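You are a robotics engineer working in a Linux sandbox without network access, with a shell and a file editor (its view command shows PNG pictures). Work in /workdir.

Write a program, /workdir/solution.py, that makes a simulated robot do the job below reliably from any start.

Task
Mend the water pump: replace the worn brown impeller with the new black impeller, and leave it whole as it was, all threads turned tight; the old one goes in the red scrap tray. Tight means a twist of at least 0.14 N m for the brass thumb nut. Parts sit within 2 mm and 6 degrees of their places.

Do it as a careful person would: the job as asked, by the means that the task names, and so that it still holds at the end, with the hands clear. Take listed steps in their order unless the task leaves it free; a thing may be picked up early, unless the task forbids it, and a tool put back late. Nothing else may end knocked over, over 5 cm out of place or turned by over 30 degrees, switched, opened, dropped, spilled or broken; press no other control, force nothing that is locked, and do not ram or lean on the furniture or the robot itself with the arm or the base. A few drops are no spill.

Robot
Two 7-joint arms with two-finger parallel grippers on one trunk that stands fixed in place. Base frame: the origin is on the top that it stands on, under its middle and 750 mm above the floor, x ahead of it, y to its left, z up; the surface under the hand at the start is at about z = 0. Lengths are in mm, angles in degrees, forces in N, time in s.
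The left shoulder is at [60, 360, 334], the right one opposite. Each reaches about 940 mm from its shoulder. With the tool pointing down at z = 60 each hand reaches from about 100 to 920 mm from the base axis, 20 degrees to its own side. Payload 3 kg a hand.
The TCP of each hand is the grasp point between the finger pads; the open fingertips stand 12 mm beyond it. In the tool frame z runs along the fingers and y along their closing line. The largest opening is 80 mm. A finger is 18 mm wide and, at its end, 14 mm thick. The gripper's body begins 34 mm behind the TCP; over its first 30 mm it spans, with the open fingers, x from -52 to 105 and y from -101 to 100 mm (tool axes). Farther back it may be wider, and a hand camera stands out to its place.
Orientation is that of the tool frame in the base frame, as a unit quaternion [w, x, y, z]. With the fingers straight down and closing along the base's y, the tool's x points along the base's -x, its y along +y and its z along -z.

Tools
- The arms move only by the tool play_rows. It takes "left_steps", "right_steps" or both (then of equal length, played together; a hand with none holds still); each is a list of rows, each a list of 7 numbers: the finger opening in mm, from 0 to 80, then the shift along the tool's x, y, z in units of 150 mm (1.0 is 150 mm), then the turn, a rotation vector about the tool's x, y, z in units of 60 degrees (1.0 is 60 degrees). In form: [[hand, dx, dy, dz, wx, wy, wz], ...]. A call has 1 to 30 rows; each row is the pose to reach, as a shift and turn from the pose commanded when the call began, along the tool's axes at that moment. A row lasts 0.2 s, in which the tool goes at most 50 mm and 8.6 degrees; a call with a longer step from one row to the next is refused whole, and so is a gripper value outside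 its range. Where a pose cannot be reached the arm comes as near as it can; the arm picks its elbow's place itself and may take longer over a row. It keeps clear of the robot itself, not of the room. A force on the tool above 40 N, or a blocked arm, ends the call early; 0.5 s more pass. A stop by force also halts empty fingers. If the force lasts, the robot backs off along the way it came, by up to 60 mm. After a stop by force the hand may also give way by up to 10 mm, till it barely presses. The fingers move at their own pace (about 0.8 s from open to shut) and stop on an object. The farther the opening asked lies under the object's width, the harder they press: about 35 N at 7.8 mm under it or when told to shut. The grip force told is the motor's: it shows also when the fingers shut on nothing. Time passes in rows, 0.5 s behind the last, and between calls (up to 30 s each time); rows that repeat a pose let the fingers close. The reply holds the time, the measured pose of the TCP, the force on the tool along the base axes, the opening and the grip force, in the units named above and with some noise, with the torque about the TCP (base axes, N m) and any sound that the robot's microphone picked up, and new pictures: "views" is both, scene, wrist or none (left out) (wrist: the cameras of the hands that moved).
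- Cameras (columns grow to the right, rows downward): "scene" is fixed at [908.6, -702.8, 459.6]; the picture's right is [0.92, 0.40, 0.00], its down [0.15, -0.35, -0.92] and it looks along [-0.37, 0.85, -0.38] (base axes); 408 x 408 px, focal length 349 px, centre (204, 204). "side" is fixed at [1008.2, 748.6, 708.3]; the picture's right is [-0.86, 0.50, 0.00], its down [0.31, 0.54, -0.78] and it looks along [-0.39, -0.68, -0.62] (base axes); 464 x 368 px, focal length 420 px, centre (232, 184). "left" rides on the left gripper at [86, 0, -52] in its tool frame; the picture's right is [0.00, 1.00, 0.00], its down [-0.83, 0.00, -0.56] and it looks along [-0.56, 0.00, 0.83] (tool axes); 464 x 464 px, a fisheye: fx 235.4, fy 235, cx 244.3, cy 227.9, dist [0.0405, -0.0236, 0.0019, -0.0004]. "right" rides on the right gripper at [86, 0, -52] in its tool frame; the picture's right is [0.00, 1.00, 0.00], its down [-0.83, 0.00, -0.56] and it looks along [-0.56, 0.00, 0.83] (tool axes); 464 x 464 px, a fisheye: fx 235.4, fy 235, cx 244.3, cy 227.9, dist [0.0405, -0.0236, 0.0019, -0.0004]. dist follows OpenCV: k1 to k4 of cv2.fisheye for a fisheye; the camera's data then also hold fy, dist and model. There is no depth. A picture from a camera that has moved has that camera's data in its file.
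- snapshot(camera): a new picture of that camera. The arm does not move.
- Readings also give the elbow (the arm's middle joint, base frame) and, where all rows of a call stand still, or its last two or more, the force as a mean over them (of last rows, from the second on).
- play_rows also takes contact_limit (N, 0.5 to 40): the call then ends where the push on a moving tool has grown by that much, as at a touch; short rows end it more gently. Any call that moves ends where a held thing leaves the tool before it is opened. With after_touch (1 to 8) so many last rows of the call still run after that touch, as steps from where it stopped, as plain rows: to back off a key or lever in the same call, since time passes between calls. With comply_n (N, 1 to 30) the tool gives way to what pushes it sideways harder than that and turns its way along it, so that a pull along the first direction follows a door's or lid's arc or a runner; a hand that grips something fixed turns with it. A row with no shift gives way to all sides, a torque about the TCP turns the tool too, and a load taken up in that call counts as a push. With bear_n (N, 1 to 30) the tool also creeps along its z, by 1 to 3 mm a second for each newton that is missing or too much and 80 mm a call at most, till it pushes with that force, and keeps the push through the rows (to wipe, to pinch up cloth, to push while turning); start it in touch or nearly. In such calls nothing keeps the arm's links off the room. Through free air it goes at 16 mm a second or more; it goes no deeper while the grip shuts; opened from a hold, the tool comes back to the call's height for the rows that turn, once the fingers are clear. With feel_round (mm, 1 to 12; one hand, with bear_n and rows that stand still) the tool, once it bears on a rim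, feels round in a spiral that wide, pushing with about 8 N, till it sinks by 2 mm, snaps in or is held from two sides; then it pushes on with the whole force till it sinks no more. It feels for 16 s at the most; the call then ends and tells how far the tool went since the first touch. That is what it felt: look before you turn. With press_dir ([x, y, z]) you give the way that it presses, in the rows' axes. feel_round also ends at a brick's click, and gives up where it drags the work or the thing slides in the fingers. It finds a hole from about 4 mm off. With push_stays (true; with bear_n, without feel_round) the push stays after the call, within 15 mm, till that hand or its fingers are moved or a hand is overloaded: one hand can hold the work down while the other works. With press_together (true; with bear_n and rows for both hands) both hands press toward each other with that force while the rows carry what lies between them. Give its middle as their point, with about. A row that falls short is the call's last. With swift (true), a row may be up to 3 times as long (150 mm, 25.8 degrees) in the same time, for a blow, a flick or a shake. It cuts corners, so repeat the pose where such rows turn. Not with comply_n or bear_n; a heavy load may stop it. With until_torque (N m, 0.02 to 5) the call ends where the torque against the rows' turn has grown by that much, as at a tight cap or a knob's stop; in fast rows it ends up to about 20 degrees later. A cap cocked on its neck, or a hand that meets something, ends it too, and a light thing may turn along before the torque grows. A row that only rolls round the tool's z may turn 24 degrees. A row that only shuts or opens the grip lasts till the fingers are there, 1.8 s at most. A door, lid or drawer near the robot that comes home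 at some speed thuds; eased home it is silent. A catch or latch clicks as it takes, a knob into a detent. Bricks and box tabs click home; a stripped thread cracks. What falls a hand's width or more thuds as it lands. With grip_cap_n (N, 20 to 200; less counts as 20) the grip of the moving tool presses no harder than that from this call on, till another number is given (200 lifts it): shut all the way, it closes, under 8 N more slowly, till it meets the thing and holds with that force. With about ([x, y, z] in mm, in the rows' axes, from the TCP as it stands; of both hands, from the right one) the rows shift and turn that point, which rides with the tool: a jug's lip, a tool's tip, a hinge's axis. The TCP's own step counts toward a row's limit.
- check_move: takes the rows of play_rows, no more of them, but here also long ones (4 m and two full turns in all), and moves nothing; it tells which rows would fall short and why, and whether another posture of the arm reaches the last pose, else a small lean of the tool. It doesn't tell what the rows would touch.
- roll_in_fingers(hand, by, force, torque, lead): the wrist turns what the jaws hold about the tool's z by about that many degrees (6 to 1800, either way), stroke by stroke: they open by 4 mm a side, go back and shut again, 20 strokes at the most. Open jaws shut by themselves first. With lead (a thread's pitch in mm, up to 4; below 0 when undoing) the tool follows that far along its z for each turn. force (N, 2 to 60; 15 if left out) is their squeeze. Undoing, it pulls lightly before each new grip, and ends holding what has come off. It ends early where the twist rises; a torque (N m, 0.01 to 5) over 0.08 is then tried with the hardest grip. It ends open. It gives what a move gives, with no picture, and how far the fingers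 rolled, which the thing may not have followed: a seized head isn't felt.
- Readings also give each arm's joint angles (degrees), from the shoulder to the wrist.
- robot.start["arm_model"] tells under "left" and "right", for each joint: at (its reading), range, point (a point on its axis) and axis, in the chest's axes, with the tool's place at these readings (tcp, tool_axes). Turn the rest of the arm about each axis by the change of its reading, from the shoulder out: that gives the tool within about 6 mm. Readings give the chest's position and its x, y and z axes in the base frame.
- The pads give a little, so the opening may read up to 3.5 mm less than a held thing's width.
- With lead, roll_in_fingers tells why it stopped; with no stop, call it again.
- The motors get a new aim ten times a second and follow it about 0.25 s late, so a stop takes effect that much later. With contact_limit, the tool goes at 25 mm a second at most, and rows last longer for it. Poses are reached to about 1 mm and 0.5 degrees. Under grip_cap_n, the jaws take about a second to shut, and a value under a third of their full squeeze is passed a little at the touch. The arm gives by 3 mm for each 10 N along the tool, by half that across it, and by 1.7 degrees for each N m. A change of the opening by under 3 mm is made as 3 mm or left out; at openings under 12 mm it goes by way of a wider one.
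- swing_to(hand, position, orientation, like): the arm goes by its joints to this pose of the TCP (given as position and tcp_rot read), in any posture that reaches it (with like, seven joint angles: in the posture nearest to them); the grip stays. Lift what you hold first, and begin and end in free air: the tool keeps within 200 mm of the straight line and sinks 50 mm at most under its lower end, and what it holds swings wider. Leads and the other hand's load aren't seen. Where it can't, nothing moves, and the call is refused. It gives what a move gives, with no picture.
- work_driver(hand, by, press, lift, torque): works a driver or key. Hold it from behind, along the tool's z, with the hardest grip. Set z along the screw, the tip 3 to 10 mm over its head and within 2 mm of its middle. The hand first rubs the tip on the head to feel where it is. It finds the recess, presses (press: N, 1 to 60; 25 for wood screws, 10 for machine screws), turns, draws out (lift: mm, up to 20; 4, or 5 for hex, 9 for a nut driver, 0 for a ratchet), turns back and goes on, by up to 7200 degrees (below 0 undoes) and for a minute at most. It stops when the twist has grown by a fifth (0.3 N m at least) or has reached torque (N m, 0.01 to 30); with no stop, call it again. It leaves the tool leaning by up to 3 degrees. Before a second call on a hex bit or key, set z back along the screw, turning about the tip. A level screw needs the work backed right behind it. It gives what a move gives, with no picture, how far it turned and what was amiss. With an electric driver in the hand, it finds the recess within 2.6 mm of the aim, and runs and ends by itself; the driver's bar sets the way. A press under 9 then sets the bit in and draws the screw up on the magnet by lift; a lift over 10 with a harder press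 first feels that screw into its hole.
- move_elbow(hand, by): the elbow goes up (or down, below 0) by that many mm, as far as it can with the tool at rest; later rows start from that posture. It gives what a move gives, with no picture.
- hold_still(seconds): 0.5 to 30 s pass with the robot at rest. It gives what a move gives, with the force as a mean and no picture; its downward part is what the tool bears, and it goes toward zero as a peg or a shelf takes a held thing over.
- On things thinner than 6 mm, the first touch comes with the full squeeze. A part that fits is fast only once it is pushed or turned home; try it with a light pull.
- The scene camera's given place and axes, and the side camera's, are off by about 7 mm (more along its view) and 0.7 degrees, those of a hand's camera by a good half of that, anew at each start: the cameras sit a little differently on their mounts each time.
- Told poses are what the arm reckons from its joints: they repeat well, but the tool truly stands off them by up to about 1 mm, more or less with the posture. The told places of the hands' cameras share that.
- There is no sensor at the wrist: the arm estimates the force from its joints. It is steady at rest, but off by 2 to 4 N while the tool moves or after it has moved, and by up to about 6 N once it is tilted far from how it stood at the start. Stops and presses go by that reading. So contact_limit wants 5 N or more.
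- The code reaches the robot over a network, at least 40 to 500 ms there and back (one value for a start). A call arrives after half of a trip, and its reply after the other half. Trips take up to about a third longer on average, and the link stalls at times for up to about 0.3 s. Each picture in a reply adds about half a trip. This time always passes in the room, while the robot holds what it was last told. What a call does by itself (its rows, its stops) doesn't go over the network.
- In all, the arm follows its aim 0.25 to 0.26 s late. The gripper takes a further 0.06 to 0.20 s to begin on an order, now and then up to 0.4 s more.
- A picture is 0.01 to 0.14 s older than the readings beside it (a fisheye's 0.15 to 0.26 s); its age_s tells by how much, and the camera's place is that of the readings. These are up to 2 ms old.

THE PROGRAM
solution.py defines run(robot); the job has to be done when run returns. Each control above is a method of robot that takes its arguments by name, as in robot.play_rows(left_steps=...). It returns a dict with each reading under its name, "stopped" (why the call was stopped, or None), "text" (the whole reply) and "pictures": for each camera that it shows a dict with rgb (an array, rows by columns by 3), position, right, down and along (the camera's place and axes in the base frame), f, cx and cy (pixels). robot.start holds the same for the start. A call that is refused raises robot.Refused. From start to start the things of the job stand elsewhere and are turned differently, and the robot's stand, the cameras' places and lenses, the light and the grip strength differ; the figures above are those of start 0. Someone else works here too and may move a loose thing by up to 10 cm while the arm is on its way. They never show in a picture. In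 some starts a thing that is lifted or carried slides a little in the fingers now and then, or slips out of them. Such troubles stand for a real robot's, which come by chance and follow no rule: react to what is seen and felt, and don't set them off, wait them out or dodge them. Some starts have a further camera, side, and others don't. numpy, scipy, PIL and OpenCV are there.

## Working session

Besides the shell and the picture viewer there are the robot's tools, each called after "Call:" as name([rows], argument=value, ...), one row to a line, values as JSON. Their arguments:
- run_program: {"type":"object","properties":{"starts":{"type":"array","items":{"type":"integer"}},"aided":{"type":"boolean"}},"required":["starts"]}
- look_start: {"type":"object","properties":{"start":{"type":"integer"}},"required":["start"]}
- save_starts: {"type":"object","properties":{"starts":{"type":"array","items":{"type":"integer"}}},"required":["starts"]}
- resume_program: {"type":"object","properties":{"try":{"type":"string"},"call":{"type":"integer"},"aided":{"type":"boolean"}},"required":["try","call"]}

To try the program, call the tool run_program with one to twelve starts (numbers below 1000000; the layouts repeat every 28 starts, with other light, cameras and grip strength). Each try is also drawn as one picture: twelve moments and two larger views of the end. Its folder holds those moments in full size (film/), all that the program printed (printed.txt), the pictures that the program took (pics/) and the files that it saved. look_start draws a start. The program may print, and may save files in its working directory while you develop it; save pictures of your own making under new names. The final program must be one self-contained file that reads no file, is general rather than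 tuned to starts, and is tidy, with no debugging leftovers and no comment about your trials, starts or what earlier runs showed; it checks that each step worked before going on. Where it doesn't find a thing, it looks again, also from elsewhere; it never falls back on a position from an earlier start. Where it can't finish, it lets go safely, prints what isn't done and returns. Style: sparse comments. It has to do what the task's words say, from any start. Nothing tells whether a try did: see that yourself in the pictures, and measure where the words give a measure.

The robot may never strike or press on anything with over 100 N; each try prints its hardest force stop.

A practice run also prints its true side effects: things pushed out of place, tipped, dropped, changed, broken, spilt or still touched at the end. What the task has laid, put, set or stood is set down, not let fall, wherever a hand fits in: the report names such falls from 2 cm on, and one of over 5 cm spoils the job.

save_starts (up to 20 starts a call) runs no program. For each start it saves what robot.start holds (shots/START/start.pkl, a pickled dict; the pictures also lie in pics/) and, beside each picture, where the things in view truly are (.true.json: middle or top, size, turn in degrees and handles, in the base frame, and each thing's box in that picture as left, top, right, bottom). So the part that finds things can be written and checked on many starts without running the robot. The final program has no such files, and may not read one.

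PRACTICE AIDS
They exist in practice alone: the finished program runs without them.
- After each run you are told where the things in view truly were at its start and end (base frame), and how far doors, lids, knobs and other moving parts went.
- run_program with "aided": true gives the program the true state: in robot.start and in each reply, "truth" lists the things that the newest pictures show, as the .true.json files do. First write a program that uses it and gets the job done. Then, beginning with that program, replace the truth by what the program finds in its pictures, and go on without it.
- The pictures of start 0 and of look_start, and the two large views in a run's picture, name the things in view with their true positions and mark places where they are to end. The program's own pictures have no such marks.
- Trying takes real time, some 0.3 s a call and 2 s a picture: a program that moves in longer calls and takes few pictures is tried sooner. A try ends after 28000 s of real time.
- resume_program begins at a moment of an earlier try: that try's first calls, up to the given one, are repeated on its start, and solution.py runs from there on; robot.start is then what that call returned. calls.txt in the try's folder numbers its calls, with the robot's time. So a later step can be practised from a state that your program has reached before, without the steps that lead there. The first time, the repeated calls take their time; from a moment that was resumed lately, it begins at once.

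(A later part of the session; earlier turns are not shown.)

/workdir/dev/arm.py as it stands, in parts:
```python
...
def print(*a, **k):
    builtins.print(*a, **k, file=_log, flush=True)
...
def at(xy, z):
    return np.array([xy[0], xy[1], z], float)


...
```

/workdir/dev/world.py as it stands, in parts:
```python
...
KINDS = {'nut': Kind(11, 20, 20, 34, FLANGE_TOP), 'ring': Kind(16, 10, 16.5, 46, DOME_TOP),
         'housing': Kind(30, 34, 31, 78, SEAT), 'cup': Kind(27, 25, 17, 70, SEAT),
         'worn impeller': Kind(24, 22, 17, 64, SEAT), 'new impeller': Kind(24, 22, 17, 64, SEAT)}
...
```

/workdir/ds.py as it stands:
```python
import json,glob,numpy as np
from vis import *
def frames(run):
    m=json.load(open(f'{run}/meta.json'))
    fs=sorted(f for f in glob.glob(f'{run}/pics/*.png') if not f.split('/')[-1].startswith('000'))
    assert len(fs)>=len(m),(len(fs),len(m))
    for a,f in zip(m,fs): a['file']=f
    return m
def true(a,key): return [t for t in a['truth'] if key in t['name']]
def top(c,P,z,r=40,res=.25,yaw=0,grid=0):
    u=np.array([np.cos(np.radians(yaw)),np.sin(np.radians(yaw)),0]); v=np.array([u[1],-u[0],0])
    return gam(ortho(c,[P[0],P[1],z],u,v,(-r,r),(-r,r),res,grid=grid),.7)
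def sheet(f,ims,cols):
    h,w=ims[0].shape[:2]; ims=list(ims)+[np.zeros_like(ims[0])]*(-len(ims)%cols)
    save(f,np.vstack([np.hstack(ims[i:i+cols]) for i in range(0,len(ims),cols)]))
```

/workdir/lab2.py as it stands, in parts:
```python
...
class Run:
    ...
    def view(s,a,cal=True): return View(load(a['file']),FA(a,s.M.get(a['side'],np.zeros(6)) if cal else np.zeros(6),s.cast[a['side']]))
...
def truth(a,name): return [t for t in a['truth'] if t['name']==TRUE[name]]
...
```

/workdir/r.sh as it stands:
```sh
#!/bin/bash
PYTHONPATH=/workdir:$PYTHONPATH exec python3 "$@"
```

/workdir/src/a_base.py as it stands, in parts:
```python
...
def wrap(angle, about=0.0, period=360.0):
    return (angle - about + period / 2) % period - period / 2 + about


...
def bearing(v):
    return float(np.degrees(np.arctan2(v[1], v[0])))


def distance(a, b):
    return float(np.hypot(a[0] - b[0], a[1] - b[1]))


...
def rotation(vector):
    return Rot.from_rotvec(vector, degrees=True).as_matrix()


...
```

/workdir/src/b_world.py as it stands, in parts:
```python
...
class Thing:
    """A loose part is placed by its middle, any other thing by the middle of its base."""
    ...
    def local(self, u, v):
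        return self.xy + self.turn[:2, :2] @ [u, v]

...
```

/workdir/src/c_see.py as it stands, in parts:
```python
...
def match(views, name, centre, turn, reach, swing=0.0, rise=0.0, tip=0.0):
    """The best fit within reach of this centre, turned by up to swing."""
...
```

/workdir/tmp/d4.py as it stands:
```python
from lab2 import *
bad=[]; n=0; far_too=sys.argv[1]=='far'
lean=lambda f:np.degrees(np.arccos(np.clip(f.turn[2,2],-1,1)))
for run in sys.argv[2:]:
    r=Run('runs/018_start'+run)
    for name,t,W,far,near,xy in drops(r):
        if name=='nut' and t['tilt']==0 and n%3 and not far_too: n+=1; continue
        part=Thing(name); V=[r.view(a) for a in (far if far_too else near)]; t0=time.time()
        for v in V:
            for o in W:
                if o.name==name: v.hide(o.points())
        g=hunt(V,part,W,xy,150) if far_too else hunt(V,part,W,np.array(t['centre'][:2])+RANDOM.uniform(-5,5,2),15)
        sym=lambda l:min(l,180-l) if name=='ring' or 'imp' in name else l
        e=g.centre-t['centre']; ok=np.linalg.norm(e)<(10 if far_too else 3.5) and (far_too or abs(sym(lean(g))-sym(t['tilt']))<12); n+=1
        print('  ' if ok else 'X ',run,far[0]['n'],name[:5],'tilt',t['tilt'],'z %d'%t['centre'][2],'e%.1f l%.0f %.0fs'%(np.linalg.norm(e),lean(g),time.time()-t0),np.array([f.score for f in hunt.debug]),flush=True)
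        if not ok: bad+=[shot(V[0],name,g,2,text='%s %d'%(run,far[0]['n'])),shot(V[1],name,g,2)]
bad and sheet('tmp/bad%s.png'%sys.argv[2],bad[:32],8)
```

```bash
cd /workdir; cat tmp/o1.txt tmp/o2.txt | wc -l; cat tmp/o1.txt tmp/o2.txt | grep -E '^X|cup'; pgrep -f d4.py | wc -l; cat > tmp/d8.py <<'E'
# positives and negatives of local matches, in-hand fits
from lab2 import *
from collections import defaultdict
P,N,H=defaultdict(list),defaultdict(list),defaultdict(list)
for run in sys.argv[1:]:
    r=Run(run)
    for a in r.m:
        kind,_,name=a['tag'].partition(' ')
        if a['side']!='right' or kind not in('take','put','fitted','held','over') or name not in KINDS: continue
        c=truth(a,name)
        if not c: continue
        t=min(c,key=lambda t:distance(t['centre'],a['pos'])); v=r.view(a); z=t['foot_top_z'][0]; sw=30 if 'impeller' in name else 6 if name=='housing' else 0
        yaw=t['yaw']+(30 if 'impeller' in name else 0); th=Thing(name,t['centre'][:2],z,yaw)
        if distance(t['centre'],a['pos'])>15: continue
        if kind in('held','over'):
            if t['tilt']>15 or (name in('ring','new impeller','worn impeller') and '018' not in run): continue
            th.centre[2]=t['centre'][2]
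            f=match([v],name,th.centre+RANDOM.uniform(-2,2,3),th.turn,4,min(sw,8),5,6*(name in('housing',)))
            H[name+' %d'%round(np.degrees(np.arctan2(a['rot'][2][0],-a['rot'][2][2]))**2>400)].append((f.score,*(f.centre-th.centre),wrap(bearing(f.turn[:,0])-yaw,0,60))); continue
        if t['tilt']>3: continue
        P[name+(' seated' if z>35 else '')].append(match([v],name,th.centre,th.turn,8,sw).score)
        if z<12 and len(N[name])<25:
            for d in ([0,60],[-60,0]):
                if all(distance(o['centre'],th.xy+d)>45 for o in a['truth'] if o['name']==t['name']): N[name].append(match([v],name,th.centre+at(d,0),th.turn,8,sw).score)
        if z>35 and 'impeller' in name: N['cup seated'].append(match([v],'cup',at(th.xy,54.5),th.turn,3).score); N['housing seated'].append(match([v],'housing',at(th.xy,59),rotation(UP*truth(a,'pump')[0]['yaw']),3,3).score)
        if z>35 and name=='cup': N['worn impeller seated'].append(match([v],'worn impeller',at(th.xy,53),th.turn,3,30).score); N['new impeller seated'].append(match([v],'new impeller',at(th.xy,53),th.turn,3,30).score)
        if z>35 and name=='housing': N['ring seated'].append(match([v],'ring',at(th.xy,81),th.turn,3).score); N['nut seated'].append(match([v],'nut',at(th.local(50,40),59),th.turn,4).score)
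for k in sorted(set(P)|set(N)): print('%-22s'%k,len(P[k]),np.percentile(P[k] or [0],[0,10,50]),'neg',len(N[k]),np.percentile(N[k] or [0],[50,90,100]))
for k in sorted(H): h=np.array(H[k]); print('held %-16s'%k,len(h),np.percentile(h[:,0],[0,50]),'mean',h[:,1:].mean(0),'sd',h[:,1:].std(0))
E
./r.sh tmp/d8.py runs/015_* runs/016_* runs/018_*
```

```text
60
   37 76 cup tilt 13 z 18 e6.2 l0 12s [0.73 0.7  0.48 0.65 0.7 ]
   37 82 cup tilt 12 z 18 e5.8 l0 12s [0.74 0.7  0.47 0.68 0.69]
   38 102 cup tilt 180 z 22 e1.4 l180 12s [0.47 0.47 0.35 0.57 0.47]
X  40 96 cup tilt 90 z 26 e138.8 l180 11s [0.37 0.39 0.37 0.4  0.33]
X  41 85 cup tilt 66 z 104 e27.8 l180 12s [0.32 0.32 0.28 0.33 0.3 ]
4Traceback (most recent call last):
  File "/workdir/tmp/d8.py", line 19, in <module>
    H[name+' %d'%round(np.degrees(np.arctan2(a['rot'][2][0],-a['rot'][2][2]))**2>400)].append((f.score,*(f.centre-th.centre),wrap(bearing(f.turn[:,0])-yaw,0,60))); continue
                 ~~~~~^^^^^^^^^^^^^^^^^^^^^^^^^^^^^^^^^^^^^^^^^^^^^^^^^^^^^^^^^^^^^^^
TypeError: type numpy.bool doesn't define __round__ method
```

```bash
cd /workdir; pkill -f d4.py; sed -i "s/' %d'%round(np.degrees(np.arctan2(a\['rot'\]\[2\]\[0\],-a\['rot'\]\[2\]\[2\]))\*\*2>400)/' %d'%(abs(a['rot'][2][0])>.3)/" tmp/d8.py; OMP_NUM_THREADS=1 ./r.sh tmp/d8.py runs/015_* runs/016_* runs/018_*
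```

```text
Traceback (most recent call last):
  File "/workdir/tmp/d8.py", line 12, in <module>
    t=min(c,key=lambda t:distance(t['centre'],a['pos'])); v=r.view(a); z=t['foot_top_z'][0]; sw=30 if 'impeller' in name else 6 if name=='housing' else 0
                                                            ~~~~~~^^^
  File "/workdir/lab2.py", line 18, in view
    def view(s,a,cal=True): return View(load(a['file']),FA(a,s.M.get(a['side'],np.zeros(6)) if cal else np.zeros(6),s.cast[a['side']]))
                                   ~~~~^^^^^^^^^^^^^^^^^^^^^^^^^^^^^^^^^^^^^^^^^^^^^^^^^^^^^^^^^^^^^^^^^^^^^^^^^^^^^^^^^^^^^^^^^^^^^^^^
  File "<string>", line 216, in __init__
TypeError: unsupported operand type(s) for -: 'float' and 'NoneType'
```

```bash
cd /workdir; OMP_NUM_THREADS=1 ./r.sh tmp/d8.py runs/015_* runs/018_*
```

```text
cup                    11 [0.56 0.62 0.66] neg 22 [0.14 0.22 0.23]
cup seated             16 [0.31 0.35 0.42] neg 13 [0.26 0.33 0.4 ]
housing                14 [0.58 0.64 0.75] neg 26 [0.17 0.23 0.24]
housing seated         14 [0.63 0.65 0.69] neg 13 [0.37 0.4  0.44]
new impeller           19 [0.72 0.72 0.75] neg 26 [0.11 0.15 0.16]
new impeller seated    4 [0.7  0.73 0.8 ] neg 16 [0.14 0.18 0.26]
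nut                    77 [0.54 0.57 0.59] neg 26 [0.05 0.12 0.17]
nut seated             44 [0.66 0.69 0.73] neg 14 [0.05 0.07 0.08]
ring                   25 [0.71 0.78 0.91] neg 26 [0.   0.01 0.01]
ring seated            10 [0.59 0.62 0.73] neg 14 [0.03 0.03 0.07]
worn impeller          5 [0.68 0.68 0.69] neg 10 [0.1  0.12 0.15]
worn impeller seated   9 [0.6  0.65 0.69] neg 16 [0.12 0.14 0.14]
held cup 0            2 [0.32 0.33] mean [-0.72 -0.17  0.73  0.  ] sd [1.14 0.6  2.19 0.  ]
held cup 1            16 [0.54 0.65] mean [-0.29 -0.66 -0.3  -0.  ] sd [0.6  0.72 0.99 0.  ]
held housing 0        3 [0.46 0.51] mean [ 0.13  0.89 -0.78  0.28] sd [0.77 0.65 0.73 0.48]
held housing 1        15 [0.66 0.74] mean [-0.35 -0.71  0.03 -0.06] sd [0.72 0.61 0.62 0.38]
held nut 0            84 [0.55 0.66] mean [-0.18 -0.02 -0.53  0.  ] sd [2.02 1.04 1.17 0.  ]
held ring 0           1 [0.6 0.6] mean [ 4.17  3.01 -5.03 -0.  ] sd [0. 0. 0. 0.]
held ring 1           9 [0.73 0.9 ] mean [ 0.24  0.24 -4.06  0.  ] sd [0.91 0.76 2.39 0.  ]
held worn impeller 1  7 [0.55 0.69] mean [-0.28 -0.53 -3.08 -0.67] sd [0.6  0.45 2.46 0.82]
```

```bash
cd /workdir; grep -h -E 'took (ring|worn|new)|SLIP (ring|worn|new)|put (ring|worn|new).* t ' runs/018_*/log.txt runs/017_*/log.txt | sed -E 's/ +/ /g; s/ t [0-9].* y / y /; s/ f \[.*\] w / w /; s/ q .*//' | sort | awk '{printf "%s; ", $0} END {print ""}'; sed -n 1,60p kin.py; cat runs/018_start37/calls.txt | head -5
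```

```text
 SLIP worn impeller y 16/-0 w 37.3 gf 4.1;  took new impeller y -28/0 w 31.4 gf 35.8;  took new impeller y -28/0 w 32.1 gf 36.5;  took new impeller y -29/0 w 32.3 gf 35.2;  took new impeller y 13/0 w 30.8 gf 40.6;  took new impeller y 13/0 w 31.1 gf 38.4;  took new impeller y 13/0 w 31.3 gf 42.5;  took new impeller y 13/0 w 32.3 gf 32.1;  took new impeller y 13/0 w 32.5 gf 32.0;  took new impeller y 14/0 w 32.5 gf 32.7;  took new impeller y 15/0 w 31.1 gf 40.0;  took new impeller y 15/0 w 32.5 gf 31.9;  took new impeller y 17/0 w 31.0 gf 39.8;  took new impeller y 17/0 w 31.2 gf 36.2;  took new impeller y 17/0 w 31.4 gf 34.4;  took new impeller y 18/0 w 31.4 gf 35.4;  took new impeller y 30/0 w 31.9 gf 37.1;  took new impeller y 4/0 w 31.5 gf 33.8;  took new impeller y 4/0 w 31.7 gf 32.5;  took new impeller y 4/0 w 32.0 gf 30.3;  took new impeller y 4/0 w 32.5 gf 34.6;  took new impeller y 9/0 w 33.3 gf 37.2;  took new impeller y 9/0 w 33.3 gf 37.4;  took new impeller y 9/0 w 33.3 gf 38.2;  took new impeller y 9/0 w 33.6 gf 36.5;  took ring y -27/0 w 28.6 gf 19.2;  took ring y -7/45 w 28.3 gf 17.3;  took ring y 122/45 w 31.0 gf 39.2;  took ring y 44/0 w 27.6 gf 19.8;  took ring y 6/45 w 27.9 gf 16.6;  took ring y 65/45 w 30.7 gf 37.8;  took ring y 68/45 w 30.7 gf 39.5;  took ring y 83/45 w 30.8 gf 42.4;  took ring y 9/45 w 27.6 gf 19.0;  took ring y 97/45 w 30.8 gf 34.2;  took ring y 97/45 w 30.9 gf 34.5;  took worn impeller y 124/45 w 46.5 gf 38.7;  took worn impeller y 16/0 w 34.7 gf 25.2;  took worn impeller y 16/0 w 38.4 gf 11.7;  took worn impeller y 60/-0 w 38.1 gf 7.4;  took worn impeller y 67/45 w 46.6 gf 38.3;  took worn impeller y 67/45 w 47.4 gf 38.2;  took worn impeller y 70/45 w 46.3 gf 40.4;  took worn impeller y 75/45 w 39.3 gf 6.1;  took worn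 impeller y 85/45 w 46.7 gf 43.5;  took worn impeller y 99/45 w 46.8 gf 34.0;  took worn impeller y 99/45 w 46.8 gf 34.9; 
import numpy as np, pickle, json, glob
from scipy.spatial.transform import Rotation as Rot
from scipy.optimize import least_squares
st=pickle.load(open('shots/0/start.pkl','rb'))
DOWN=np.diag([-1.,1,-1])
def down(yaw,pitch=0): return Rot.from_euler('z',yaw,degrees=True).as_matrix()@DOWN@Rot.from_euler('y',pitch,degrees=True).as_matrix()
def fk(q,h='right'):
    m=st['arm_model'][h]; R=np.eye(3); t=np.zeros(3); pts=[]
    for i in range(7):
        a=np.array(m['axis'][i]); p=np.array(m['point'][i]); pts.append(R@p+t+[0,0,334])
        r=Rot.from_rotvec(a/np.linalg.norm(a)*np.radians(q[i]-m['at'][i])).as_matrix()
        t=t+R@(p-r@p); R=R@r
    return R@np.array(m['tcp'])+t+[0,0,334], R@np.array(m['tool_axes']).T, pts
def ik(p,R,q0,h='right'):
    rg=np.array(st['arm_model'][h]['range'])
    def f(q):
        a,b,_=fk(q,h); return np.r_[a-p,200*Rot.from_matrix(b@R.T).as_rotvec(),0.003*(q-q0)]
    s=least_squares(f,np.clip(q0,rg[:,0]+3,rg[:,1]-3),bounds=(rg[:,0]+2,rg[:,1]-2),max_nfev=40)
    return s.x,np.linalg.norm(s.fun[:6])
def layout(s):
    d={}
    for f in glob.glob(f'shots/{s}/pics/*.true.json'):
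        for t in json.load(open(f))['things']:
            if 'centre' in t: d[t['name']]=t
    return d
if __name__=='__main__':
    np.set_printoptions(suppress=True,precision=0,linewidth=200)
    for s in [0,2,4,5,6,12,16,19,21]:
        d=layout(s); P=np.array(d['cream pump housing']['centre']); y=d['cream pump housing']['yaw']
        print(s,P,y)
        for h in (y,y-180):
            for q7 in (80,-170):
                q,e=ik(P,down(h+180,45),np.array([35,30,0,100,0,55,q7])); 
                if e<2: print('   pump',h,q,round(e,1),fk(q)[2][3])
    for h in range(-180,180,30):
        for q7 in (80,-170):
            q,e=ik(np.array([445,-300,24.]),down(h+180,45),np.array([10,30,0,110,0,55,q7])); 
            if e<2: print('board',h,q,round(e,1),fk(q)[2][3])
    for y in (300,400,440,500):
      for pit in (0,-25,25,45):
        for h in (50,90):
          for q7 in (100,-20):
            q,e=ik(np.array([540,y,20.]),down(h+180*(pit>0),pit),np.array([55,60,0,50,0,70,q7])); 
            if e<2: print('tray',y,pit,h,q,round(e,1)); break
1 1.6 s play_rows
2 2.2 s snapshot
3 3.5 s play_rows
4 5.4 s play_rows
5 7.2 s play_rows
```

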